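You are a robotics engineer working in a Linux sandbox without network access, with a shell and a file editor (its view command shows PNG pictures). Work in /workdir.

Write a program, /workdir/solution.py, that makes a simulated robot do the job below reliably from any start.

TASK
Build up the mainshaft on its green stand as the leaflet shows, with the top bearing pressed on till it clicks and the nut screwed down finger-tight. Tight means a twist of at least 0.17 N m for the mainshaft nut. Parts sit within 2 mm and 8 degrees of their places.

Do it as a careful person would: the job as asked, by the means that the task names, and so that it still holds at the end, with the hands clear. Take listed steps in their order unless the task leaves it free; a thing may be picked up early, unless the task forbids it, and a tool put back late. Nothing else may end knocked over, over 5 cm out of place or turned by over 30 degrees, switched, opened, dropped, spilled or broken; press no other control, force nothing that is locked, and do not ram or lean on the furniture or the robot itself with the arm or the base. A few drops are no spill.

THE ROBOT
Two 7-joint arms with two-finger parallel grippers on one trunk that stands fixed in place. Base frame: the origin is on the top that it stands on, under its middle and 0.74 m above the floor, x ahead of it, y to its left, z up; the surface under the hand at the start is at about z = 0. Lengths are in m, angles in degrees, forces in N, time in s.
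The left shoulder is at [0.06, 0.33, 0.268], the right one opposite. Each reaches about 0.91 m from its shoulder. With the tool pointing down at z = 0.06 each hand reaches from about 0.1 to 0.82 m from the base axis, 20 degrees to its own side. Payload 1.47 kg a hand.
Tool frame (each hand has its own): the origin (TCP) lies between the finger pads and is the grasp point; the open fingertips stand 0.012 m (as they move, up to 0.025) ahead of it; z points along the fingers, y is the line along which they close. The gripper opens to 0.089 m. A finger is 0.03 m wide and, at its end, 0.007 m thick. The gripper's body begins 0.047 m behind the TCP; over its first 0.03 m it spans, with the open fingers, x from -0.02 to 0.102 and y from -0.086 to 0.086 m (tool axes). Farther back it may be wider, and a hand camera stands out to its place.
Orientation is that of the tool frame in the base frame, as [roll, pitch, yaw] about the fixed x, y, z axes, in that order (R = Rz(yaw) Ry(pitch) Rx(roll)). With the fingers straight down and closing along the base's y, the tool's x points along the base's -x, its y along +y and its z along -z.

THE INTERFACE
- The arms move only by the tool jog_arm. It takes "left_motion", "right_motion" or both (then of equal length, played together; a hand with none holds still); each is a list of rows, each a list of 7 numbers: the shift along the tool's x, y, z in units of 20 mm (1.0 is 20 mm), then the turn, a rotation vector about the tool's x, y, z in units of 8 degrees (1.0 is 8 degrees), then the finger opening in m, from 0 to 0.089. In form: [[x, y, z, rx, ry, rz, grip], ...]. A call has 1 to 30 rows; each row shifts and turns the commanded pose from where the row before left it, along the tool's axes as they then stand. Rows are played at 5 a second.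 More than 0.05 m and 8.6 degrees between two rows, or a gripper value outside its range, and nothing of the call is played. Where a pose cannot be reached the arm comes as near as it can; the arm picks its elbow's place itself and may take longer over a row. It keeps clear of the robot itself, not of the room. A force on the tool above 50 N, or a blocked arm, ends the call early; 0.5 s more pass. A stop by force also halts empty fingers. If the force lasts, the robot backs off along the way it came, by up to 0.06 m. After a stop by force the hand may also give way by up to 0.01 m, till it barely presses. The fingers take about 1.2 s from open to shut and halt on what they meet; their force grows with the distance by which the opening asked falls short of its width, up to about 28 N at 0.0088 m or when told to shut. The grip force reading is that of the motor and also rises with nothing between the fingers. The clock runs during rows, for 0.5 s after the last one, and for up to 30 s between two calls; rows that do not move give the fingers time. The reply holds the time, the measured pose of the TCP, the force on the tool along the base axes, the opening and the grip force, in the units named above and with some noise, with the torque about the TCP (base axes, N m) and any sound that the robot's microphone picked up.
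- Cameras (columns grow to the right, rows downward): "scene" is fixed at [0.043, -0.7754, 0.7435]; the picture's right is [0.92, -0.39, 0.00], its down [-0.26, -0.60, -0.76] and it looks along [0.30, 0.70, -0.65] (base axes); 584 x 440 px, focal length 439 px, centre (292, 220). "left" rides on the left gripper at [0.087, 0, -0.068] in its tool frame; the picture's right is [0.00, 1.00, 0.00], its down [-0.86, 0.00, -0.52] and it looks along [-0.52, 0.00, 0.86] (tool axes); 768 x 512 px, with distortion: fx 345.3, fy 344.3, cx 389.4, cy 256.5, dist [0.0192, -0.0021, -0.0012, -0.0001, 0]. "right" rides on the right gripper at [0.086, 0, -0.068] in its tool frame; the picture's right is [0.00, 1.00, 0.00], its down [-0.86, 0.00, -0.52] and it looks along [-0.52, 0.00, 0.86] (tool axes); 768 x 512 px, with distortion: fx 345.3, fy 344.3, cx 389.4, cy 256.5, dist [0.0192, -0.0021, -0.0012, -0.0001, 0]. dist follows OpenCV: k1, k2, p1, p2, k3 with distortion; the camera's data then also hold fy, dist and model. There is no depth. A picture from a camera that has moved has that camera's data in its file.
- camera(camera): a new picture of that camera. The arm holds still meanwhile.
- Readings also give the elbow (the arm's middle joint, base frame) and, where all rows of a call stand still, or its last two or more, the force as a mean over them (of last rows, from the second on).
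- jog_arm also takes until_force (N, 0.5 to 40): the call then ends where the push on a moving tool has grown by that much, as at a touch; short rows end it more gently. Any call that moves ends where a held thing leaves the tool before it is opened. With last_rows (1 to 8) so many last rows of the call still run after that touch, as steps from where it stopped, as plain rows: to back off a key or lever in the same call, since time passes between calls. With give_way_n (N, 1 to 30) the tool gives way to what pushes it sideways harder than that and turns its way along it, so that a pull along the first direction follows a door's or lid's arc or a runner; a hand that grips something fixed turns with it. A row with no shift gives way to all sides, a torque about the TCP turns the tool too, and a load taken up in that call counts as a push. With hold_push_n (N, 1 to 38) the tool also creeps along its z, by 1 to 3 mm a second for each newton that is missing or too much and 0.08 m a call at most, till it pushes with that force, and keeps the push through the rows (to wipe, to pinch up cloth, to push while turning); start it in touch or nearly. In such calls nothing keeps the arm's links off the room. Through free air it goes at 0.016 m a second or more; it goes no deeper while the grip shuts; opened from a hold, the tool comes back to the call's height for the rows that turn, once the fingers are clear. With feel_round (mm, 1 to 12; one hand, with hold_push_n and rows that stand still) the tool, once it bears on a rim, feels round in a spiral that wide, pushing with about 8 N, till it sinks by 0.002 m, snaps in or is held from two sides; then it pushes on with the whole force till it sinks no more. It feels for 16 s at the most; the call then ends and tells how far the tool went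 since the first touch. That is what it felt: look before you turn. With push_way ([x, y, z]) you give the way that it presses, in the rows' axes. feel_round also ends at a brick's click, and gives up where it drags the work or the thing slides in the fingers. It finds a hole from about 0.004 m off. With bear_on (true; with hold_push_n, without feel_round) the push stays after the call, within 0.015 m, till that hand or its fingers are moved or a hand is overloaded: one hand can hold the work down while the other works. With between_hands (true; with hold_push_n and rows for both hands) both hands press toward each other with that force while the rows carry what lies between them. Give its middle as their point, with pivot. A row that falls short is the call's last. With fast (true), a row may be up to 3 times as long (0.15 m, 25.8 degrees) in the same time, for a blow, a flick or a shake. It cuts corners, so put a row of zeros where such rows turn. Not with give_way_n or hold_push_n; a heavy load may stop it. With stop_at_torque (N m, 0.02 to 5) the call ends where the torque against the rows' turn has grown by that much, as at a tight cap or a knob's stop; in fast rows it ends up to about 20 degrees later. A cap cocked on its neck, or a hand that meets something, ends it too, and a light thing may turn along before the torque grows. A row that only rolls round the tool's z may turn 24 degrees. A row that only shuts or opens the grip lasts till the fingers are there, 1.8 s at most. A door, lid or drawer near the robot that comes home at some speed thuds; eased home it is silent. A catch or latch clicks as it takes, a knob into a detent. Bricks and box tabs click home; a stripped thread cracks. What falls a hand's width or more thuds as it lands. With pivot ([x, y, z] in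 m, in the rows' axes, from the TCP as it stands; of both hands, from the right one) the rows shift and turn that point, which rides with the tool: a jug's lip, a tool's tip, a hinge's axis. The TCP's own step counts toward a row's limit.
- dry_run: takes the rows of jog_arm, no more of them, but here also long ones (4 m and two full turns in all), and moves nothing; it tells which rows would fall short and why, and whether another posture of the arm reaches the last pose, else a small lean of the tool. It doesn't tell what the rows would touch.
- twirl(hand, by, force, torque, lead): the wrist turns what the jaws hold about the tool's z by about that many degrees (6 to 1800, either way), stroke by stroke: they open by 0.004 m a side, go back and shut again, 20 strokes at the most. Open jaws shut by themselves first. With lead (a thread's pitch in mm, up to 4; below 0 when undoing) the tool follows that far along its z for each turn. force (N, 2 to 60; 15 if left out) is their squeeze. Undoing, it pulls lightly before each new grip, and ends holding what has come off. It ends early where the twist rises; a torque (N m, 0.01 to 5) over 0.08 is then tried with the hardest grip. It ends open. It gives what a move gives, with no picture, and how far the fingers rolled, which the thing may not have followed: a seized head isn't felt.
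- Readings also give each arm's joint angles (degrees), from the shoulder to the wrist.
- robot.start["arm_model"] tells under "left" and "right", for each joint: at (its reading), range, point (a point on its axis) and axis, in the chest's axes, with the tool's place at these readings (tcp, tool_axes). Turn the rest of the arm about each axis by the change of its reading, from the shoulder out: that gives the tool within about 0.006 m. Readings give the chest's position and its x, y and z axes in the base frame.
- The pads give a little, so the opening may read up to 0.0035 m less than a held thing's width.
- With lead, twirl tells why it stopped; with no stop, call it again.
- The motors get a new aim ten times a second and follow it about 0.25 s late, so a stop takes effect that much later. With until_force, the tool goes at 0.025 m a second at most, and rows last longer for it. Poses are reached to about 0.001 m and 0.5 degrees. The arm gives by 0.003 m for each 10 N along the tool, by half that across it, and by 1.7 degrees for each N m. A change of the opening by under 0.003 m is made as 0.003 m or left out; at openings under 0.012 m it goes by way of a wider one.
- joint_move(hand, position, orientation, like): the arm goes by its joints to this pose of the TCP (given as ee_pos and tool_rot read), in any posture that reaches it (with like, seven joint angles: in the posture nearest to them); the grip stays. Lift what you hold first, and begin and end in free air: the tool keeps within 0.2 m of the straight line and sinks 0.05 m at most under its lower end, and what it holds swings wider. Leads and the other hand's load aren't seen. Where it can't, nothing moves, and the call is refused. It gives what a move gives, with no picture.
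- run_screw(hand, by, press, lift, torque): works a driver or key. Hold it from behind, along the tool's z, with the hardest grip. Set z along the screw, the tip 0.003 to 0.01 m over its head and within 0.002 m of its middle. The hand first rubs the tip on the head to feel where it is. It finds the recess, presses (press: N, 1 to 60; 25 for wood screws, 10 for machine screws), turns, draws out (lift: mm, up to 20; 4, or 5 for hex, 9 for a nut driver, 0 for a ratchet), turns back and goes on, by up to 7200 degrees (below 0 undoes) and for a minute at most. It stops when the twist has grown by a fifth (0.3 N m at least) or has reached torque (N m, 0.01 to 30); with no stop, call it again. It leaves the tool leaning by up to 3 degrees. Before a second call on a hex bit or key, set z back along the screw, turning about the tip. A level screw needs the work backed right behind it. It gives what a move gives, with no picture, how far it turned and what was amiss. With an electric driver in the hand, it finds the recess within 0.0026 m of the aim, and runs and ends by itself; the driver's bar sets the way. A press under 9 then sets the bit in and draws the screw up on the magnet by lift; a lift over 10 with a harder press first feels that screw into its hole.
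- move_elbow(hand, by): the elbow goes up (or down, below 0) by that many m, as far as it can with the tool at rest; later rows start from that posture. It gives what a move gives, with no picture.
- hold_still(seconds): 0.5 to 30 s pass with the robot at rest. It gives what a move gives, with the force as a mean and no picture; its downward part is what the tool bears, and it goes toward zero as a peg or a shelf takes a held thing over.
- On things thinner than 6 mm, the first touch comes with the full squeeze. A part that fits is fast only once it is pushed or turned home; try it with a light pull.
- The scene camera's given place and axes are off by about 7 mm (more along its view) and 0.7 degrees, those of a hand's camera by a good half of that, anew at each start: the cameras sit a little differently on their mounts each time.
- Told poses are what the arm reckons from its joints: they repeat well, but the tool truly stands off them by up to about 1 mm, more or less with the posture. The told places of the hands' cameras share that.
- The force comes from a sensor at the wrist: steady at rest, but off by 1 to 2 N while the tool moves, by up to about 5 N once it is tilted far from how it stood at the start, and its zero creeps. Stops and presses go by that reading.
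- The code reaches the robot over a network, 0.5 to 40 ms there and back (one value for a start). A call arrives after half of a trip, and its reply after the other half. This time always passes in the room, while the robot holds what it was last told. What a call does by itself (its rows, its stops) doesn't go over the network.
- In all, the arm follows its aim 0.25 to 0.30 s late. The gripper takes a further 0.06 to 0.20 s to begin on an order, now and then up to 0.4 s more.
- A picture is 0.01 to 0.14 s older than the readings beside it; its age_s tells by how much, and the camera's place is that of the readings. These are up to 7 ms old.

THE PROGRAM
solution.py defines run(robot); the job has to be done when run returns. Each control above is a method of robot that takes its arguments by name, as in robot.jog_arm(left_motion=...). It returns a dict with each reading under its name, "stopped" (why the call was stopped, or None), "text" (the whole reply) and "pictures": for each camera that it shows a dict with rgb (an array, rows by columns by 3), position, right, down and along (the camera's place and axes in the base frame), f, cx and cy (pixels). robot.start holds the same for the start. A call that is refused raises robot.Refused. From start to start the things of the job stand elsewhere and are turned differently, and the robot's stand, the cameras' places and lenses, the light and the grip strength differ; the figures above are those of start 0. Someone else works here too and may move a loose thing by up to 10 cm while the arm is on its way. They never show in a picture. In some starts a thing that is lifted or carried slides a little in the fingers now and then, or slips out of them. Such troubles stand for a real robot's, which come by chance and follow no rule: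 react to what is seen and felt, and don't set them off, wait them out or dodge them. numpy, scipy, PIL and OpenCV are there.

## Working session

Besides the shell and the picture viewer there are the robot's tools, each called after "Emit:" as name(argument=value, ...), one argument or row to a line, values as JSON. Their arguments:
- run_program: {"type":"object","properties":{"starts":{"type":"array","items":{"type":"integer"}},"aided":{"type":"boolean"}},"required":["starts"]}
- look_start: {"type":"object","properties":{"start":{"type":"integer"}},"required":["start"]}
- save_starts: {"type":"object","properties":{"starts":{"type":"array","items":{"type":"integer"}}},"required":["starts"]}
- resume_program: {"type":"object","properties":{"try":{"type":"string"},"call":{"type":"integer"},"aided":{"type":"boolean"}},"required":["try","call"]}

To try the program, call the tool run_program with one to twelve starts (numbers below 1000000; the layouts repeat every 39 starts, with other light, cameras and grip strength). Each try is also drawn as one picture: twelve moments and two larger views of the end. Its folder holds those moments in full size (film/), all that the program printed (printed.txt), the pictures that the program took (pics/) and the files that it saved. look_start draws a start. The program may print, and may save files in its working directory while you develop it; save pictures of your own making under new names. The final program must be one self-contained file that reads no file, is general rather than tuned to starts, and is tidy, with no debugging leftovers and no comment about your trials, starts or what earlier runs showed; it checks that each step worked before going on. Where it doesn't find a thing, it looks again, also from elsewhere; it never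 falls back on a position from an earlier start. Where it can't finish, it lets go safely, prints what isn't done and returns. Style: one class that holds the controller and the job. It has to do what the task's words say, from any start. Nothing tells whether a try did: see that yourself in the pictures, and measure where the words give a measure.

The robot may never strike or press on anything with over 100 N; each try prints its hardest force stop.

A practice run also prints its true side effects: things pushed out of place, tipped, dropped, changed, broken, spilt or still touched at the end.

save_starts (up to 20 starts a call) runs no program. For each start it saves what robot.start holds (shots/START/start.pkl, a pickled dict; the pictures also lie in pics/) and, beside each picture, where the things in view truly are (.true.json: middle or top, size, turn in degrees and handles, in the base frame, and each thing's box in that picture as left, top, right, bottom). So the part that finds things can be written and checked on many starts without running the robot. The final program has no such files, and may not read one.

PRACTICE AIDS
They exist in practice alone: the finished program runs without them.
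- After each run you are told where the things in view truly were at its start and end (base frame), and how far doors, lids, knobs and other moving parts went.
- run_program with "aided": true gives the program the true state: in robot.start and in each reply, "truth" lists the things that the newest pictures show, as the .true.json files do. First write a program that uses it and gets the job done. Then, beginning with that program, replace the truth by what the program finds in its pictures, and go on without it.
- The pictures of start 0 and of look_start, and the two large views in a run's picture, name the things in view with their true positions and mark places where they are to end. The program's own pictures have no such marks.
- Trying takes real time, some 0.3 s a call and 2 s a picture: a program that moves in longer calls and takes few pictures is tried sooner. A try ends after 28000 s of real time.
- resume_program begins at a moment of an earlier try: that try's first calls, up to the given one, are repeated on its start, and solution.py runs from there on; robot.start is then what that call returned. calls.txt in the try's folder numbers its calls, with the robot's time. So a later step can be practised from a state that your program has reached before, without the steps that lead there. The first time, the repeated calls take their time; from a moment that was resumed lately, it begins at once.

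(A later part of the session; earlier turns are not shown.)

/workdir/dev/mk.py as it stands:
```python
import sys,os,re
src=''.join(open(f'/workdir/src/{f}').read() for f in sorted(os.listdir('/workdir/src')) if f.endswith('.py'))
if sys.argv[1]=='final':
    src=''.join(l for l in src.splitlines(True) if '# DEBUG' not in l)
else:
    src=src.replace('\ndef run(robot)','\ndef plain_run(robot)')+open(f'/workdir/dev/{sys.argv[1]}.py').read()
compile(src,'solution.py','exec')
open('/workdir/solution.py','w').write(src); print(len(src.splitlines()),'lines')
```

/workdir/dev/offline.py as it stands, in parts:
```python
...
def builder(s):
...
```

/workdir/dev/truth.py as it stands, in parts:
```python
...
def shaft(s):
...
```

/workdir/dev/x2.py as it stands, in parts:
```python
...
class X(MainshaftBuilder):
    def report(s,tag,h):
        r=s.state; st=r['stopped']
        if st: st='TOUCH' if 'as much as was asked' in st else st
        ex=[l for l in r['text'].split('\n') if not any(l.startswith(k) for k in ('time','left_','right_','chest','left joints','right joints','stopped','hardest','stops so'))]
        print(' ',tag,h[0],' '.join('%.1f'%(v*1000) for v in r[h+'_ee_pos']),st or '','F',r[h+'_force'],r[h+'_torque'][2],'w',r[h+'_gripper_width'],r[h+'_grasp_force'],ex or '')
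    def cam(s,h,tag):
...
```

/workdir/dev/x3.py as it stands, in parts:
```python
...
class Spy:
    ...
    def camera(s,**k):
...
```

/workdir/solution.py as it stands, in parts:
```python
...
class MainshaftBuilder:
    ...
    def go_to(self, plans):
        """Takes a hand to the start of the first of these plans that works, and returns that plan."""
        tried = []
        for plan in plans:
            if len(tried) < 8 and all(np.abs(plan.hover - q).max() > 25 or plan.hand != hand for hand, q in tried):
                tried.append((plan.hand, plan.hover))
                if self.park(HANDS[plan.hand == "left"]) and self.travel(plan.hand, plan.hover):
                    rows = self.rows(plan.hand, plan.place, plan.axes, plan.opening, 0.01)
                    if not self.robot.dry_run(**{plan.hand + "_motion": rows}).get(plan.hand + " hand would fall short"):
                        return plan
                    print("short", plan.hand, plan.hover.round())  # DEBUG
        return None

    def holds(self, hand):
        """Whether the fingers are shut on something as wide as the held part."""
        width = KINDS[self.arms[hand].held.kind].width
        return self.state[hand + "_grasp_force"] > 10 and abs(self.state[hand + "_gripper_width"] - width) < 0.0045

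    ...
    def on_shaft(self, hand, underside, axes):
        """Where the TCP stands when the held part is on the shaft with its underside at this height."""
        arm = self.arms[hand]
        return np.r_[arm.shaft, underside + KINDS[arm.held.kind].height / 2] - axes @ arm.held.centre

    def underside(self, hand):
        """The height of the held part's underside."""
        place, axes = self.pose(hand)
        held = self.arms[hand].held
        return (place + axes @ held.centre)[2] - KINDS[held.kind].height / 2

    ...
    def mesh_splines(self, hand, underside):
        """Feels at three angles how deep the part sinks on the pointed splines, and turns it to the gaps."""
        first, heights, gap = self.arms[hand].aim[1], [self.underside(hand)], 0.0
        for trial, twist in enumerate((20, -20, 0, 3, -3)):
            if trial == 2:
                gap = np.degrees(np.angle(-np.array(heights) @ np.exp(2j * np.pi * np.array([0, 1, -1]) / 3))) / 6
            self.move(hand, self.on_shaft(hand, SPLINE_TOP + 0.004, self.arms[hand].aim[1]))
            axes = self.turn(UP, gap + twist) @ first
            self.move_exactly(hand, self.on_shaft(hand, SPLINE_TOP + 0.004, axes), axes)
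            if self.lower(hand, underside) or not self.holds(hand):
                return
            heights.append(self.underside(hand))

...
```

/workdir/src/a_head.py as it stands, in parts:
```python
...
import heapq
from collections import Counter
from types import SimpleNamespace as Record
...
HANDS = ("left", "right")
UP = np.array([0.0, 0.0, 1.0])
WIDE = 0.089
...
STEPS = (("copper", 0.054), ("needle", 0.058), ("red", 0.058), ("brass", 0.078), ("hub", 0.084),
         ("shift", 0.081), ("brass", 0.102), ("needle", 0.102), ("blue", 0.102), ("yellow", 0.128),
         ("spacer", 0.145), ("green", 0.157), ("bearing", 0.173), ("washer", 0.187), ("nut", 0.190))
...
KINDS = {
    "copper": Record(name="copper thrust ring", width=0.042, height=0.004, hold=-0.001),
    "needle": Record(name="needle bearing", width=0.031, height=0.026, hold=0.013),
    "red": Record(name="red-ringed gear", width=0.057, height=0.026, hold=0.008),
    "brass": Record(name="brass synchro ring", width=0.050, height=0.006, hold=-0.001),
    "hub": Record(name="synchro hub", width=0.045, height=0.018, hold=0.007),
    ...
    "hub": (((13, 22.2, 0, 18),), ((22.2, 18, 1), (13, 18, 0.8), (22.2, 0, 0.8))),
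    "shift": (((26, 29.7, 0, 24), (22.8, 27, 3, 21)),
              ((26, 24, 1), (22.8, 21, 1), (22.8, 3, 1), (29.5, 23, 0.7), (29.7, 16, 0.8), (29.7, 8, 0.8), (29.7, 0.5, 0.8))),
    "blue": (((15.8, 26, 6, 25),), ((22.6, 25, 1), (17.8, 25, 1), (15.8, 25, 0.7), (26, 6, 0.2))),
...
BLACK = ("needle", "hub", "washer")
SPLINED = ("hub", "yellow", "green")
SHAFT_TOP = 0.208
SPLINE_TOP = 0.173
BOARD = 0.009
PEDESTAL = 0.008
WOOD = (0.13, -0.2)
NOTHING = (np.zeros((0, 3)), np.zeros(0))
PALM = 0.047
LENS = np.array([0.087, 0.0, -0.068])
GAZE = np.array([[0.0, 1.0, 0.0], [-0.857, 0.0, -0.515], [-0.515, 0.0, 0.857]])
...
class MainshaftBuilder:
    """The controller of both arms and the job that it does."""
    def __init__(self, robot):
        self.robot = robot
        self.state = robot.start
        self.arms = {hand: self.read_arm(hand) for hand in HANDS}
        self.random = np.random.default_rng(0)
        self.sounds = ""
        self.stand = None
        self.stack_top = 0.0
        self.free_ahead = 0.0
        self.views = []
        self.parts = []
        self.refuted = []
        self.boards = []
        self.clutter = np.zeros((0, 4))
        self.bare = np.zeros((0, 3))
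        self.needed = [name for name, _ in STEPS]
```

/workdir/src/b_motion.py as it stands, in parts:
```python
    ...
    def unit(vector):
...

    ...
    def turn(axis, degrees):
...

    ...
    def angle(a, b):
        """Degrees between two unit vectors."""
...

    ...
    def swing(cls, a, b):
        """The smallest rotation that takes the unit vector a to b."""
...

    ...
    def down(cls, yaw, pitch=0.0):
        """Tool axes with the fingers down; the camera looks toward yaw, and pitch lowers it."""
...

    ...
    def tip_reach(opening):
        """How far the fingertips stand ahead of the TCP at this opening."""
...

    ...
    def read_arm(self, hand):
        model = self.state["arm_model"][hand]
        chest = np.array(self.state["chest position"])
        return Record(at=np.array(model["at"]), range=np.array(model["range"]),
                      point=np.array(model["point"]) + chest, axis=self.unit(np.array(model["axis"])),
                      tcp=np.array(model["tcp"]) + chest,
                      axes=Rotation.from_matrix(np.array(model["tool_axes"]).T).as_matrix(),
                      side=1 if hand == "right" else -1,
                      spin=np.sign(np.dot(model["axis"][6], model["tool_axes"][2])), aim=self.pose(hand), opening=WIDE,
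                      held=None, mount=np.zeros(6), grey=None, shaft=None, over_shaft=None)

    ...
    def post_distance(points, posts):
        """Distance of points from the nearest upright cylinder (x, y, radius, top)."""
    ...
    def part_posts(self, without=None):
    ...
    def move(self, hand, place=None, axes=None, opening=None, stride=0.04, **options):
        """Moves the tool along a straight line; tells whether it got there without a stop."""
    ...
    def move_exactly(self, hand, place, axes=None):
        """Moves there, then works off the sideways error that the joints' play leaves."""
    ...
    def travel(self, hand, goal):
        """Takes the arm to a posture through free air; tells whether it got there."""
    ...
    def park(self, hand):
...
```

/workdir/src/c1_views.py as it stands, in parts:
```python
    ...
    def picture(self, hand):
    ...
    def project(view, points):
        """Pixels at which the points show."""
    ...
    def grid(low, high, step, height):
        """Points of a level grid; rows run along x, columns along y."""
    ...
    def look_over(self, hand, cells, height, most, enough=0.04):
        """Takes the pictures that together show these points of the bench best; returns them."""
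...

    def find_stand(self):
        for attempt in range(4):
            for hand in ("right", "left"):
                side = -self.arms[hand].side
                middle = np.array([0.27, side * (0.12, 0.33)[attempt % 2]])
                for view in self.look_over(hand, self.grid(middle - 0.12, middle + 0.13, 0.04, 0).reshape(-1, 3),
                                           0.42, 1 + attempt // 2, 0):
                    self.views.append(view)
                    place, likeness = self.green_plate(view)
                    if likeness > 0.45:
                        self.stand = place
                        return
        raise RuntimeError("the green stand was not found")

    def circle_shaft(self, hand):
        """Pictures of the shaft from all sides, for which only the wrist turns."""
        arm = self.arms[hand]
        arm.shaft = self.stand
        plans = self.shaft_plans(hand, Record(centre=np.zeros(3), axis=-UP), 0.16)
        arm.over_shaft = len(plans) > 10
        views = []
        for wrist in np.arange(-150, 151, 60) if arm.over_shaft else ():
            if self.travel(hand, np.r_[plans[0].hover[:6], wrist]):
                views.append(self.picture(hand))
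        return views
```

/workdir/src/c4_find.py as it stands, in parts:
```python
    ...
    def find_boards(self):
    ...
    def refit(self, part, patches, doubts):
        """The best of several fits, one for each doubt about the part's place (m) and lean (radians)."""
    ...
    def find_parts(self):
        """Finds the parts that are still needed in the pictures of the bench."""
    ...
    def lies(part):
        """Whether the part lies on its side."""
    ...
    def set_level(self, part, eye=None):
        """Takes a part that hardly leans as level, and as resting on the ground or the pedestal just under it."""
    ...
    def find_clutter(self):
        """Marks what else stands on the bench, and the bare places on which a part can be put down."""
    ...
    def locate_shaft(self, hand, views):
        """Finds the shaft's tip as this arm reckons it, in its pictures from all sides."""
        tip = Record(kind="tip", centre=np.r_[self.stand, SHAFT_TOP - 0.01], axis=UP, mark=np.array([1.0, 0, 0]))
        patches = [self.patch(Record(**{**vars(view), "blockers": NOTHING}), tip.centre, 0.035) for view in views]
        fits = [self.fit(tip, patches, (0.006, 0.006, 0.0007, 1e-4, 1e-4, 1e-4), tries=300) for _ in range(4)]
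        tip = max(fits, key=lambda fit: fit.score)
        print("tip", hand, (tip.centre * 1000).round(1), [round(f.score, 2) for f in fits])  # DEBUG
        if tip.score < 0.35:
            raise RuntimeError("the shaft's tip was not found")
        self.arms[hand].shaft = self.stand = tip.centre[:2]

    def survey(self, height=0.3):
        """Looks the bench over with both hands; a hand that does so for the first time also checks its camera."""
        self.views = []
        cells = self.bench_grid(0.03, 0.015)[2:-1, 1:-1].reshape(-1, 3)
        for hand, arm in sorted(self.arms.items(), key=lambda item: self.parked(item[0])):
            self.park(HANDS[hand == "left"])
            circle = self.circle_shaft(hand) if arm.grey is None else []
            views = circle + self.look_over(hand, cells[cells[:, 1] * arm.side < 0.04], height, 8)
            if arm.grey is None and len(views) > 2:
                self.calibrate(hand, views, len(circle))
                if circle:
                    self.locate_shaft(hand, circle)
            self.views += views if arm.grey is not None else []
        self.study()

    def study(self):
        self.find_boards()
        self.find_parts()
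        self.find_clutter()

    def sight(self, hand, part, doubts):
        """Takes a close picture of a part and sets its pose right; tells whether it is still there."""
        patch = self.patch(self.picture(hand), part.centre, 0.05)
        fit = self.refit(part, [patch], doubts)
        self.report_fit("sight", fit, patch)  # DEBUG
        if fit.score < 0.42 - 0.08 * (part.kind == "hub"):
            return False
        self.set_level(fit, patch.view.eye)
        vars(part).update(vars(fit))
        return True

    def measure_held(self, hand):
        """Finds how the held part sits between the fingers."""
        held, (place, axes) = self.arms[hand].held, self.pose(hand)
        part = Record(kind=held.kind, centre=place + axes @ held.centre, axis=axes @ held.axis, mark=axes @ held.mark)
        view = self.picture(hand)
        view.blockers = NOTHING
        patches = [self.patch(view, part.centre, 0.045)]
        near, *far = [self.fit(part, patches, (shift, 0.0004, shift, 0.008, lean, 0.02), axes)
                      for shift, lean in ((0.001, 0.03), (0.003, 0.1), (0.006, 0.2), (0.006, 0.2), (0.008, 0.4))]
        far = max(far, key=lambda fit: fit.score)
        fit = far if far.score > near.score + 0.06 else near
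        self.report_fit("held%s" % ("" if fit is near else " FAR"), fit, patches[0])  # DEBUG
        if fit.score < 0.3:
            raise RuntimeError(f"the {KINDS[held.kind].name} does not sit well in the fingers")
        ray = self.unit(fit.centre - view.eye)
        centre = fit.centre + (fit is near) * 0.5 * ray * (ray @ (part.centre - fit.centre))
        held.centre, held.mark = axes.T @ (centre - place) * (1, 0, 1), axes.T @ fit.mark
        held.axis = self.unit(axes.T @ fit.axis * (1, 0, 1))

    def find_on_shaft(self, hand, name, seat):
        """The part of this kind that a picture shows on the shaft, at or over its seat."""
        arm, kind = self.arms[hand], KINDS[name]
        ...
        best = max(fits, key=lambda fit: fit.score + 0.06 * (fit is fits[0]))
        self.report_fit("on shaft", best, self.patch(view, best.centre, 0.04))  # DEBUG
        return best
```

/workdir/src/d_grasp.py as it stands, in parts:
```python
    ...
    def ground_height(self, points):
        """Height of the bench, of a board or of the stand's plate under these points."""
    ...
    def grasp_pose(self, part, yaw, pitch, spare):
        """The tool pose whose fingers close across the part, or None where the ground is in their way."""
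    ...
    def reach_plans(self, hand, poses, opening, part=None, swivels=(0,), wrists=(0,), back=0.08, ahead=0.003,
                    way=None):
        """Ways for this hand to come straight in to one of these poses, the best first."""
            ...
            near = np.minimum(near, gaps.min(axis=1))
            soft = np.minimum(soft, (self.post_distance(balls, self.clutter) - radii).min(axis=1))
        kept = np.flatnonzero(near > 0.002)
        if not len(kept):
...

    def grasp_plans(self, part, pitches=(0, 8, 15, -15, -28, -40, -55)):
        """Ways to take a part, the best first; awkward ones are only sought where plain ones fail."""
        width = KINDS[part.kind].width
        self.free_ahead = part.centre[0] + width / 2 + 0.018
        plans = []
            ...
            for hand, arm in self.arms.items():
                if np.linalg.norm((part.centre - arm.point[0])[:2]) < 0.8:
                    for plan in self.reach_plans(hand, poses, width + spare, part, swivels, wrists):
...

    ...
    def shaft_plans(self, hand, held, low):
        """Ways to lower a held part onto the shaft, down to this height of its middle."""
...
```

```bash
cd /workdir; python - <<'EOF'
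import re
p='src/a_head.py'; s=open(p).read()
s=s.replace('''(((26, 29.7, 0, 24), (22.8, 27, 3, 21)),
              ((26, 24, 1), (22.8, 21, 1), (22.8, 3, 1), (29.5, 23, 0.7), (29.7, 16, 0.8), (29.7, 8, 0.8), (29.7, 0.5, 0.8))),''',
'''(((26.2, 29.9, 0, 24), (23, 27, 3, 21)),
              ((26.2, 24, 1), (23, 21, 1), (23, 3, 1), (29.7, 23, 0.7), (29.9, 16, 0.8), (29.9, 8, 0.8), (29.9, 0.5, 0.8))),''')
s=s.replace('SPLINED = ("hub", "yellow", "green")\n','''SPLINED = ("hub", "yellow", "green")
# Where a part's underside stops until it is pressed or screwed home.
CATCHES = {"bearing": 0.175, "nut": 0.1997}
NUT_PITCH = 1.5
NUT_TORQUE = 0.25
''')
s=s.replace('PALM = 0.047\n','EMPTY = Record(centre=np.zeros(3), axis=-UP)\nPALM = 0.047\n')
s=s.replace("        self.needed = [name for name, _ in STEPS]\n","        self.needed = [name for name, _ in STEPS]\n        self.surveyed = False\n        self.on_the_shaft = False\n")
open(p,'w').write(s)

p='src/b_motion.py'; s=open(p).read()
s=s.replace("held=None, mount=np.zeros(6), grey=None, shaft=None, over_shaft=None)","held=None, way_out=None, mount=np.zeros(6), grey=None, shaft=None, over_shaft=False)")
s=s.replace("""side=1 if hand == "right" else -1,
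                      spin=np.sign(np.dot(model["axis"][6], model["tool_axes"][2])), aim=self.pose(hand), opening=WIDE,""","""side=1 if hand == "right" else -1, aim=self.pose(hand), opening=WIDE,""")
open(p,'w').write(s)

p='src/c1_views.py'; s=open(p).read()
a=s.index("    def find_stand(self):"); b=s.index("    def circle_shaft(")
s=s[:a]+'''    def find_stand(self):
        """Looks for the stand from more and more places, till one picture shows it clearly enough."""
        seen = [(None, 0.0)]
        for attempt in range(5):
            for hand in ("right", "left"):
                middle = np.array([0.27, -self.arms[hand].side * (0.12, 0.33)[attempt % 2]])
                cells = self.grid(middle - 0.12, middle + 0.13, 0.04, 0).reshape(-1, 3)
                seen += map(self.green_plate, self.look_over(hand, cells, 0.42, 1 + attempt // 2, 0))
                place, likeness = max(seen, key=lambda pair: pair[1])
                if likeness > 0.64 - 0.05 * attempt:
                    self.stand = place
                    return
        raise RuntimeError("the green stand was not found")

'''+s[b:]
s=s.replace("self.shaft_plans(hand, Record(centre=np.zeros(3), axis=-UP), 0.16)","self.shaft_plans(hand, EMPTY, 0.16)")
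open(p,'w').write(s)

p='src/c4_find.py'; s=open(p).read()
s=s.replace('''        if tip.score < 0.35:
            raise RuntimeError("the shaft's tip was not found")
''','''        if tip.score < 0.33:
            self.arms[hand].grey = None
            raise RuntimeError("the shaft's tip was not found")
''')
s=s.replace('''    def survey(self, height=0.3):
        """Looks the bench over with both hands; a hand that does so for the first time also checks its camera."""
        self.views = []
''','''    def survey(self):
        """Looks the bench over with both hands; a hand that does so for the first time also checks its camera."""
        if self.stand is None:
            self.find_stand()
        height, self.views = self.random.uniform(0.24, 0.3) if self.views else 0.3, []
''')
s=s.replace('''        self.study()

    def study(self):
        self.find_boards()
        self.find_parts()
        self.find_clutter()
''','''        self.study()
        self.surveyed = True

    def study(self):
        self.find_boards()
        self.find_parts()
        self.find_clutter()
''')
a=s.index("    def sight(self"); b=s.index("    def measure_held(")
s=s[:a]+'''    def sight(self, hand, part, doubts):
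        """Takes a close picture of a part and sets its pose right."""
        patch = self.patch(self.picture(hand), part.centre, 0.055)
        fit = self.refit(part, [patch], doubts)
        self.report_fit("sight", fit, patch)  # DEBUG
        if fit.score < 0.42 - 0.08 * (part.kind == "hub" or self.lies(part)):
            self.refuted.append((part.kind, part.centre))
            raise RuntimeError(f"the {KINDS[part.kind].name} is not where it was seen")
        self.set_level(fit, patch.view.eye)
        vars(part).update(vars(fit))

'''+s[b:]
s=s.replace('''        self.report_fit("on shaft", best, self.patch(view, best.centre, 0.04))  # DEBUG
        return best''','''        self.report_fit("on shaft", best, self.patch(view, best.centre, 0.04))  # DEBUG
        best.excess = best.centre[2] - kind.height / 2 - seat
        return best
''')
open(p,'w').write(s)

p='src/d_grasp.py'; s=open(p).read()
s=s.replace('''    def grasp_plans(self, part, pitches=(0, 8, 15, -15, -28, -40, -55)):
        """Ways to take a part, the best first; awkward ones are only sought where plain ones fail."""
        width = KINDS[part.kind].width
''','''    def grasp_plans(self, part):
        """Ways to take a part, the best first; awkward ones are only sought where plain ones fail."""
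        width = KINDS[part.kind].width
        pitches = (-50, -42, -58) if self.lies(part) else (0, 8, 15, -15, -28, -40, -55)
''')
s=s.replace("                if np.linalg.norm((part.centre - arm.point[0])[:2]) < 0.8:","                if arm.grey is not None and np.linalg.norm((part.centre - arm.point[0])[:2]) < 0.8:")
s=s.replace('''            soft = np.minimum(soft, (self.post_distance(balls, self.clutter) - radii).min(axis=1))
''','''            soft = np.minimum(soft, (self.post_distance(balls, self.clutter) - radii).min(axis=1))
''')
open(p,'w').write(s)
EOF
cat > src/e_job.py <<'EOF'

    # ------------------------------------------------------------ handling parts

    def go_to(self, plans, purpose):
        """Takes a hand to the start of the first of these plans that works, and returns that plan."""
        tried = []
        for plan in plans:
            hand = plan.hand
            if len(tried) < 8 and all(hand != other or np.abs(plan.hover - q).max() > 25 for other, q in tried):
                tried.append((hand, plan.hover))
                there = self.park(HANDS[hand == "left"]) and self.travel(hand, plan.hover)
                self.arms[hand].way_out = None
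                self.check_hold(hand)
                rows = self.rows(hand, plan.place, plan.axes, plan.opening, 0.01) if there else []
                if there and not self.robot.dry_run(**{hand + "_motion": rows[:30]}).get(hand + " hand would fall short"):
                    self.arms[hand].way_out = self.arms[hand].aim
                    return plan
                print("no way", there, hand, plan.hover.round())  # DEBUG
        raise RuntimeError(f"no way was found to {purpose}")

    def withdraw(self, hand):
        """Takes the hand straight back to where it came in from."""
        arm = self.arms[hand]
        if arm.way_out is not None:
            self.move(hand, arm.way_out[0], stride=0.025)
            arm.way_out = None

    def holds(self, hand):
        """Whether the fingers are shut on something as wide as the held part."""
        width = KINDS[self.arms[hand].held.kind].width
        return self.state[hand + "_grasp_force"] > 10 and abs(self.state[hand + "_gripper_width"] - width) < 0.0045

    def check_hold(self, hand):
        held = self.arms[hand].held
        if held is not None and not self.holds(hand):
            raise RuntimeError(f"the {KINDS[held.kind].name} slipped out of the fingers")

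    def let_go(self, hand, spare=0.012):
        arm = self.arms[hand]
        self.move(hand, opening=KINDS[arm.held.kind].width + spare)
        arm.held = None

    def approach(self, plan, part):
        """Closes in on a part under the camera's eye; returns the grasp, or None where the plan no longer fits."""
        kind = KINDS[part.kind]
        for back, doubts in ((0.035, (0.002, 0.004, 0.006, 0.009, 0.009)), (0.012, (0.001, 0.002, 0.004))):
            before = part.centre
            self.sight(plan.hand, part, [(doubt, min(60 * doubt, 0.3)) for doubt in doubts])
            pose = self.grasp_pose(part, plan.yaw, plan.pitch, plan.spare)
            if (pose is None or np.linalg.norm(part.centre - before) > 1.2 * doubts[-1] + 0.001
                    or np.linalg.norm(pose.place - plan.place) > 0.008 or np.abs(pose.axes - plan.axes).max() > 0.15):
                return None
            above = pose.place + (back + kind.height - kind.hold) * plan.way
            if not self.move(plan.hand, above, pose.axes, plan.opening, stride=0.025):
                return None
        return pose

    def close_on(self, hand, part, pose):
        """Feels its way down round the part and shuts the fingers; tells whether they hold it."""
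        kind, arm = KINDS[part.kind], self.arms[hand]
        growth = self.tip_reach(kind.width) - self.tip_reach(arm.opening)
        thin = kind.height < 0.008 and part.centre[2] - self.ground_height(part.centre[None])[0] < kind.height
        if not self.move(hand, pose.place - thin * (growth + 0.004) * UP, stride=0.01, until_force=5):
            self.report("touch %.1f" % (1000 * (arm.aim[0][2] - pose.place[2])), hand)  # DEBUG
            if arm.aim[0][2] > pose.place[2] + 0.004:
                return False
            self.move(hand, arm.aim[0] + (growth + 0.0005) * UP)
        self.move(hand, opening=kind.width - 0.012)
        place, axes = self.pose(hand)
        axis = axes.T @ part.axis * (1, 0, 1)
        arm.held = Record(kind=part.kind, centre=axes.T @ (part.centre - place) * (1, 0, 1),
                          axis=-np.sign(axis[2]) * self.unit(axis), mark=axes.T @ part.mark)
        self.report("closed", hand)  # DEBUG
        return self.holds(hand)

    def take(self, part):
        """Picks a part up from the bench; returns the hand that holds it."""
        name = KINDS[part.kind].name
        for _ in range(5):
            plan = self.go_to(self.grasp_plans(part), "the " + name)
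            hand, arm = plan.hand, self.arms[plan.hand]
            print("plan", hand, plan.yaw, plan.pitch, plan.spare, round(plan.cost, 2), plan.hover.round())  # DEBUG
            pose = self.approach(plan, part)
            if (pose and self.close_on(hand, part, pose)
                    and self.move(hand, arm.aim[0] + 0.02 * plan.way, stride=0.01) and self.holds(hand)):
                self.parts = [other for other in self.parts if other is not part]
                self.withdraw(hand)
                self.check_hold(hand)
                return hand
            if arm.held is not None:
                self.move(hand, pose.place, stride=0.01, until_force=3)
                self.let_go(hand, plan.spare)
            self.withdraw(hand)
        raise RuntimeError(f"the {name} could not be picked up")

    def suits_shaft(self, hand):
        """Whether this hand can lead the part onto the shaft as it holds it."""
        return self.arms[hand].over_shaft and self.angle(self.arms[hand].held.axis, -UP) < 32

    def put_down(self, hand):
        """Stands the held part on a bare place from which it can be taken to the shaft."""
        arm, held = self.arms[hand], self.arms[hand].held
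        kind = KINDS[held.kind]
        pitch = np.degrees(np.arctan2(-held.axis[0], -held.axis[2]))
        spots = self.bare[self.post_distance(self.bare, self.part_posts()) > 0.035]
        detour = (np.linalg.norm((spots - arm.aim[0])[:, :2], axis=1)
                  + 2 * np.abs(np.linalg.norm(spots[:, :2] - self.stand, axis=1) - 0.2))
        for spot in spots[np.argsort(detour)]:
            part = Record(kind=held.kind, centre=np.r_[spot[:2], self.ground_height(spot[None])[0] + kind.height / 2],
                          axis=UP, mark=np.array([1.0, 0, 0]), score=1.0)
            poses = [Record(place=part.centre + 0.008 * UP - axes @ held.centre, axes=axes, cost=0.0)
                     for axes in (self.down(yaw, np.clip(pitch, -55, 22)) for yaw in range(0, 360, 20))]
            self.free_ahead = 0.0
            plans = self.reach_plans(hand, poses, kind.width + 0.012, wrists=(0, -70, 70), way=UP)
            if plans and plans[0].cost < 1.5 and any(
                    self.arms[plan.hand].over_shaft and plan.pitch == 0 and plan.cost < 1.2 for plan in self.grasp_plans(part)):
                break
        else:
            raise RuntimeError(f"there is no room to put the {kind.name} down")
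        plan = self.go_to(plans, f"put the {kind.name} down")
        self.move(hand, plan.place + 0.015 * UP, plan.axes, stride=0.02)
        self.move(hand, plan.place - 0.014 * UP, stride=0.005, until_force=3)
        self.report("put down pitch %.0f" % pitch, hand)  # DEBUG
        self.move(hand, arm.aim[0] + 0.001 * UP)
        flat = arm.aim[1] @ (0, 1, 0)
        part.mark = self.unit(np.cross(flat, UP))
        self.let_go(hand)
        self.withdraw(hand)
        self.parts.append(part)

    # ------------------------------------------------------------ work at the shaft

    def on_shaft(self, hand, underside, axes=None):
        """Where the TCP stands when the held part is on the shaft with its underside at this height."""
        arm = self.arms[hand]
        axes = arm.aim[1] if axes is None else axes
        return np.r_[arm.shaft, underside + KINDS[arm.held.kind].height / 2] - axes @ arm.held.centre

    def underside(self, hand):
        """The height of the held part's underside."""
        place, axes = self.pose(hand)
        held = self.arms[hand].held
        return (place + axes @ held.centre)[2] - KINDS[held.kind].height / 2

    def hang_over_shaft(self, hand, seat):
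        """Brings the held part over the shaft, level and centred; tells whether its hold allows that."""
        arm, held = self.arms[hand], self.arms[hand].held
        kind = KINDS[held.kind]
        for _ in range(3):
            if not self.suits_shaft(hand):
                return False
            self.go_to(self.shaft_plans(hand, held, max(seat, 0.13) + kind.height / 2), "the shaft")
            centre, axis = held.centre, held.axis
            self.measure_held(hand)
            if np.linalg.norm(held.centre - centre) < 0.005 and self.angle(held.axis, axis) < 5:
                break
        axes = self.swing(arm.aim[1] @ held.axis, UP) @ arm.aim[1]
        self.move_exactly(hand, self.on_shaft(hand, SHAFT_TOP + 0.004, axes), axes)
        self.check_hold(hand)
        return True

    def lower(self, hand, seat):
        """Lowers the held part as far as the palm allows, or till it touches; tells whether it is past all steps."""
        held = self.arms[hand].held
        slope = -held.axis[2]
        room = min((held.centre[2] + PALM - 0.008 * np.sqrt(1 - slope ** 2)) / slope - 0.004, 0.07)
        deepest = max(seat - 0.002, SHAFT_TOP - room - KINDS[held.kind].height / 2)
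        self.move(hand, self.on_shaft(hand, deepest), stride=0.01, until_force=5)
        self.report(f"lower {deepest*1000:.1f} -> {self.underside(hand)*1000:.1f}", hand)  # DEBUG
        self.check_hold(hand)
        return self.underside(hand) < max(CATCHES.get(held.kind, seat), SPLINE_TOP - 0.012) + 0.004

    def mesh_splines(self, hand, seat):
        """Feels at three angles how deep the part sinks on the pointed splines, and turns it to the gaps."""
        first, heights, gap = self.arms[hand].aim[1], [self.underside(hand)], 0.0
        for trial, twist in enumerate((20, -20, 0, 3, -3)):
            if trial == 2:
                gap = np.degrees(np.angle(-np.array(heights) @ np.exp(2j * np.pi * np.array([0, 1, -1]) / 3))) / 6
            self.move(hand, self.on_shaft(hand, SPLINE_TOP + 0.004))
            axes = self.turn(UP, gap + twist) @ first
            self.move_exactly(hand, self.on_shaft(hand, SPLINE_TOP + 0.004, axes), axes)
            if self.lower(hand, seat):
                return True
            heights.append(self.underside(hand))
        return False

    def feel_in(self, hand, seat):
        """Lets the held part feel for the shaft's middle where it has caught on a step."""
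        arm = self.arms[hand]
        self.note(self.robot.jog_arm(**{hand + "_motion": [[0, 0, 0, 0, 0, 0, arm.opening]] * 3}, hold_push_n=8,
                                     feel_round=3, push_way=(arm.aim[1].T @ -UP).tolist()))
        self.report(f"felt -> {self.underside(hand)*1000:.1f}", hand)  # DEBUG
        arm.aim = (self.pose(hand)[0], arm.aim[1])
        self.check_hold(hand)
        return self.lower(hand, seat)

    def lead_down(self, hand, seat):
        """Leads the held part from over the shaft past its steps; tells whether it got there."""
        if self.lower(hand, seat):
            return True
        if self.arms[hand].held.kind in SPLINED and self.underside(hand) < SPLINE_TOP + 0.005:
            return self.mesh_splines(hand, seat)
        return False

    def leave_shaft(self, hand):
        arm = self.arms[hand]
        self.move(hand, np.r_[arm.aim[0][:2], SHAFT_TOP + 0.03], opening=max(arm.opening, 0.06))

    def slip_on(self, hand, seat):
        """Slips the held part onto the shaft; tells whether it did, or had to put it down for a better hold."""
        for attempt in range(4):
            if not self.hang_over_shaft(hand, seat):
                break
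            if self.lead_down(hand, seat) or (attempt and self.feel_in(hand, seat)):
                self.let_go(hand)
                self.leave_shaft(hand)
                return True
            self.withdraw(hand)
        self.put_down(hand)
        return False

    def hand_at_shaft(self, opening):
        """Brings an empty hand over the shaft with its fingers straight down, and returns it."""
        hands = sorted((hand for hand in HANDS if self.arms[hand].over_shaft), key=self.parked)
        for hand in hands:
            self.withdraw(hand)
        plan = self.go_to([plan for hand in hands for plan in self.shaft_plans(hand, EMPTY, 0.17)[:20]], "the shaft")
        self.move_exactly(plan.hand, np.r_[self.arms[plan.hand].shaft, SHAFT_TOP + 0.035], plan.axes)
        self.move(plan.hand, opening=opening)
        return plan.hand

    def free_part(self, part, seat):
        """Takes hold again of a part that has stuck on the shaft, and leads it on down."""
        kind = KINDS[part.kind]
        part.axis = UP
        poses = [self.grasp_pose(part, yaw, pitch, 0.018) for yaw in range(0, 360, 20) for pitch in (0, 25, 40)]
        plans = [plan for hand in HANDS if self.arms[hand].over_shaft
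                 for plan in self.reach_plans(hand, poses, kind.width + 0.018, way=UP, back=SHAFT_TOP + 0.05 - part.centre[2])]
        plan = self.go_to(sorted(plans, key=lambda plan: plan.cost), f"the {kind.name} on the shaft")
        hand, arm = plan.hand, self.arms[plan.hand]
        self.move(hand, opening=plan.opening)
        if self.close_on(hand, part, plan):
            self.move(hand, arm.aim[0] + 0.005 * UP)
            self.measure_held(hand)
            axes = self.swing(arm.aim[1] @ arm.held.axis, UP) @ arm.aim[1]
            self.move_exactly(hand, self.on_shaft(hand, self.underside(hand), axes), axes)
            self.lead_down(hand, seat)
        if arm.held is not None:
            self.let_go(hand)
        self.leave_shaft(hand)
        return hand

    def press_bearing(self):
        """Presses the bearing home with both fingertips."""
        hand = self.hand_at_shaft(0.023)
        arm = self.arms[hand]
        top = CATCHES["bearing"] + KINDS["bearing"].height + self.tip_reach(arm.opening)
        self.move(hand, np.r_[arm.shaft, top - 0.008], stride=0.005, until_force=5)
        self.report("on bearing", hand)  # DEBUG
        self.sounds = ""
        for force in (30, 37) if self.pose(hand)[0][2] < top + 0.004 else ():
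            if "snap" not in self.sounds:
                self.note(self.robot.jog_arm(**{hand + "_motion": [[0, 0, 0, 0, 0, 0, arm.opening]] * 15}, hold_push_n=force))
                self.report("pressed", hand)  # DEBUG
                arm.aim = (self.pose(hand)[0], arm.aim[1])
        self.move(hand, arm.aim[0] + 0.01 * UP)
        self.leave_shaft(hand)
        if "snap" not in self.sounds:
            raise RuntimeError("the bearing did not click home")
        return hand

    def tighten_nut(self, nut):
        """Screws the nut down till it is tight."""
        kind = KINDS["nut"]
        hand = self.hand_at_shaft(kind.width + 0.014)
        arm = self.arms[hand]
        height = np.clip(nut.centre[2] - kind.height / 2, STEPS[-1][1], CATCHES["nut"]) + kind.hold
        self.move(hand, np.r_[arm.shaft, height + self.tip_reach(kind.width)], stride=0.01, until_force=5)
        tight = False
        for _ in range(5):
            self.note(self.robot.twirl(hand=hand, by=1800, lead=NUT_PITCH, torque=NUT_TORQUE, force=20))
            self.report("twirl", hand)  # DEBUG
            tight = "torque" in (self.state["stopped"] or "")
            if self.state["stopped"]:
                break
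        arm.aim, arm.opening = self.pose(hand), kind.width + 0.014
        self.move(hand)
        self.leave_shaft(hand)
        if not tight:
            raise RuntimeError("the nut did not come tight")
        return hand

    def see_home(self, hand, name, seat):
        """Makes sure that a part on the shaft gets to its seat."""
        rest = CATCHES.get(name, seat)
        for _ in range(4):
            part = self.find_on_shaft(hand, name, seat)
            if part.score < 0.33 or part.excess < rest - seat + 0.0045:
                break
            hand = self.free_part(part, seat)
        else:
            raise RuntimeError(f"the {KINDS[name].name} sticks on the shaft")
        if name in CATCHES:
            hand = self.press_bearing() if name == "bearing" else self.tighten_nut(part)
            if self.find_on_shaft(hand, name, seat).excess > 0.0035:
                raise RuntimeError(f"the {KINDS[name].name} is not down on its seat")
        self.withdraw(hand)

    # ------------------------------------------------------------------- the job

    def fetch(self, name, seat):
        """Fetches a part and slips it onto the shaft; returns the hand that did so."""
        for _ in range(4):
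            found = [part for part in self.parts if part.kind == name]
            if not found:
                raise RuntimeError(f"the {KINDS[name].name} was not found")
            hand = self.take(max(found, key=lambda part: part.score))
            if self.slip_on(hand, seat):
                return hand
        raise RuntimeError(f"the {KINDS[name].name} does not go onto the shaft")

    def clear_stand(self):
        """Moves away parts that lie so near the shaft that the stack would hang over them."""
        for part in list(self.parts):
            if np.linalg.norm(part.centre[:2] - self.stand) < 0.075:
                self.put_down(self.take(part))

    def do_step(self, name, seat):
        """Does one step of the leaflet, taking it up again where an earlier attempt broke off."""
        if not self.surveyed:
            self.survey()
        if self.on_the_shaft is None:
            missed = sum(part.kind == name for part in self.parts) < self.needed.count(name)
            self.on_the_shaft = self.find_on_shaft(self.hand_at_shaft(WIDE), name, seat).score > 0.5 - 0.2 * missed
        if not self.stack_top and not self.on_the_shaft:
            self.clear_stand()
        hand = self.hand_at_shaft(WIDE) if self.on_the_shaft else self.fetch(name, seat)
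        self.on_the_shaft = True
        self.see_home(hand, name, seat)
        self.stack_top, self.on_the_shaft = max(self.stack_top, seat + KINDS[name].height), False
        self.needed.remove(name)

    def recover(self):
        """Frees both hands safely after a mishap."""
        for hand, arm in self.arms.items():
            arm.aim = self.pose(hand)
            if arm.held is not None:
                self.on_the_shaft = self.on_the_shaft or None
                threaded = (arm.over_shaft and self.underside(hand) < SHAFT_TOP - 0.003
                            and np.linalg.norm(arm.aim[0][:2] - arm.shaft) < 0.03)
                if self.holds(hand) and not threaded:
                    self.withdraw(hand)
                    with suppress(RuntimeError, self.robot.Refused):
                        self.put_down(hand)
            if arm.held is not None:
                self.let_go(hand)
            self.withdraw(hand)
        self.surveyed = bool(self.on_the_shaft)

    def build(self):
        """Goes through the leaflet's steps and folds the arms away."""
        mishaps = 0
        while self.needed and mishaps < 7:
            name, seat = STEPS[-len(self.needed)]
            print("==", name, self.state["time"])  # DEBUG
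            try:
                self.do_step(name, seat)
                mishaps = 0
            except (RuntimeError, self.robot.Refused) as why:
                print(f"Mishap: {why}.")
                mishaps += 1
                self.recover()
        for hand in HANDS:
            self.park(hand)
        if self.needed:
            print("Not done: " + ", ".join(KINDS[name].name for name in self.needed) + ".")
        else:
            print("The mainshaft is built up, with the bearing pressed home and the nut tight.")


def run(robot):
    MainshaftBuilder(robot).build()
EOF
sed -i 's/^from collections import Counter$/from collections import Counter\nfrom contextlib import suppress/' src/a_head.py
cat > dev/x4.py <<'EOF'


# ---- logged job
import pickle, time, builtins
_LOG=open('log.txt','w')
def print(*a,**k): builtins.print(*a,file=_LOG,flush=True)
np.set_printoptions(suppress=True,precision=1,linewidth=220)
class X(MainshaftBuilder):
    def report(s,tag,h):
        r=s.state; st=r['stopped']
        if st: st='TOUCH' if 'as much as was asked' in st else st
        ex=[l for l in r['text'].split('\n') if not any(l.startswith(k) for k in ('time','left_','right_','chest','left joints','right joints','stopped','hardest','stops so'))]
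        print(' ',tag,h[0],' '.join('%.1f'%(v*1000) for v in r[h+'_ee_pos']),st or '','F',r[h+'_force'],r[h+'_torque'][2],'w',r[h+'_gripper_width'],r[h+'_grasp_force'],ex or '')
    def note(s,r):
        if r['stopped'] and 'as much as was asked' not in r['stopped']: print('  STOP',r['time'],r['stopped'])
        h=[l for l in r['text'].splitlines() if l.startswith('heard')]
        if h: print('  ',h,r['time'])
        return MainshaftBuilder.note(s,r)
    def report_fit(s,tag,f,p):
        v=p.view; c=s.project(v,f.centre); R=int(min(345*0.05/max((f.centre-v.eye)@v.axes[2],0.05),200))
        lo=np.clip(c-R,0,(760,500)).astype(int); w=Record(**vars(v)); w.rgb=v.rgb[lo[1]:lo[1]+2*R,lo[0]:lo[0]+2*R].copy(); w.centre=v.centre-lo
        s.fits.append((tag,dict(vars(f)),dict(vars(w)),s.state['time']))
        print('  #%d'%(len(s.fits)-1),tag,f.kind,f.centre*1000,'tilt %.0f score %.2f'%(s.angle(f.axis,UP),f.score))
    def study(s):
        s.surveys.append(dict(views=[dict(vars(v)) for v in s.views],stand=s.stand,needed=list(s.needed),stack_top=s.stack_top,arms={h:dict(mount=a.mount,grey=a.grey,shaft=a.shaft,over_shaft=a.over_shaft) for h,a in s.arms.items()}))
        MainshaftBuilder.study(s)
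        print('survey',len(s.views),'views',s.state['time'],{h:(a.over_shaft,a.mount*1000) for h,a in s.arms.items()},len(s.boards),'boards')
        print('  '+'; '.join('%s %.0f %.0f %.0f t%.0f %.2f'%(p.kind,*p.centre*1000,s.angle(p.axis,UP),p.score) for p in s.parts))
    def measure_held(s,h):
        held=s.arms[h].held; a,b=held.centre,held.axis
        MainshaftBuilder.measure_held(s,h)
        print('     held',a*1000,'->',held.centre*1000,'pitch %.1f -> %.1f'%tuple(np.degrees(np.arctan2(-v[0],-v[2])) for v in (b,held.axis)))
def run(robot):
    x=X(robot); x.fits=[]; x.surveys=[]; t0=time.time()
    try: x.build()
    finally:
        print('real',round(time.time()-t0),'sim',x.state['time'])
        pickle.dump(dict(fits=x.fits,surveys=x.surveys[:3]),open('log.pkl','wb'))
        builtins.print('needed',x.needed)
EOF
python dev/mk.py x4; python - <<'EOF'
import sys; sys.path.insert(0,'/workdir/dev')
from offline import *
b=builder(0)
for p in (-40,0,20):
    ax=b.down(30,p).T@UP; print(p,ax,np.degrees(np.arctan2(-ax[0],-ax[2])))
EOF
df -h /workdir | tail -1; du -sh runs
```

```text
1572 lines
-40 [ 0.64278761  0.         -0.76604444] -40.0
0 [ 0.  0. -1.] -0.0
20 [-0.34202014  0.         -0.93969262] 19.999999999999996
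/dev/vda        252G  2.8G   79G   4% /
1.2G	runs
```

Emit:
run_program(
  starts=[23],
)

```text
start 23: the program ran to its end; ended at 647 s after 546 calls; force stops 0; side effects: none; picture: runs/021_start23/film.png
truly, at the start (base frame, m): copper thrust ring middle [0.256, -0.164, 0.019], turned -89.0 degrees; needle bearing middle [0.36, 0.12, 0.022], turned 148.0 degrees; red-ringed gear middle [0.416, -0.018, 0.013], turned -113.0 degrees; brass synchro ring middle [0.24, 0.07, 0.02], turned -57.0 degrees; synchro hub middle [0.115, 0.038, 0.009], turned -3.0 degrees; grooved shift sleeve middle [0.044, 0.16, 0.012], turned 107.0 degrees; brass synchro ring middle [0.342, -0.247, 0.02], turned -23.0 degrees; needle bearing middle [0.143, -0.158, 0.013], turned -33.0 degrees; blue-ringed gear middle [0.234, -0.468, 0.013], turned 33.0 degrees; yellow-ringed gear middle [0.258, 0.161, 0.018], turned 150.0 degrees; distance sleeve middle [0.427, 0.24, 0.015], turned 33.0 degrees; green-ringed gear middle [0.053, -0.125, 0.008], turned 20.0 degrees; black lock washer middle [0.325, 0.24, 0.019], turned 53.0 degrees; mainshaft bearing middle [0.377, -0.439, 0.007], turned 17.0 degrees; mainshaft nut middle [0.306, 0.074, 0.016], turned -32.0 degrees; mainshaft leaflet middle [0.599, -0.112, 0.133], turned -87.0 degrees
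truly, at the end (base frame, m): red-ringed gear middle [0.281, -0.05, 0.071], turned -138.0 degrees; grooved shift sleeve middle [0.28, -0.05, 0.093], turned 128.0 degrees; brass synchro ring middle [0.28, -0.05, 0.105], turned 18.0 degrees; blue-ringed gear middle [0.28, -0.05, 0.115], turned 48.0 degrees; yellow-ringed gear middle [0.28, -0.05, 0.137], turned 150.0 degrees; distance sleeve middle [0.281, -0.05, 0.151], turned 17.0 degrees; green-ringed gear middle [0.28, -0.05, 0.165], turned 28.0 degrees; black lock washer middle [0.28, -0.049, 0.189], turned 39.0 degrees; mainshaft bearing middle [0.28, -0.05, 0.18], turned 92.0 degrees; mainshaft nut middle [0.28, -0.05, 0.206], turned -30.0 degrees; pump cover middle [0.29, 0.53, 0.069], turned -90.0 degrees; brass wear plate middle [0.29, 0.53, 0.055], turned -90.0 degrees; flange nut middle [0.29, 0.474, 0.082], turned -90.0 degrees
needed ['nut']
```

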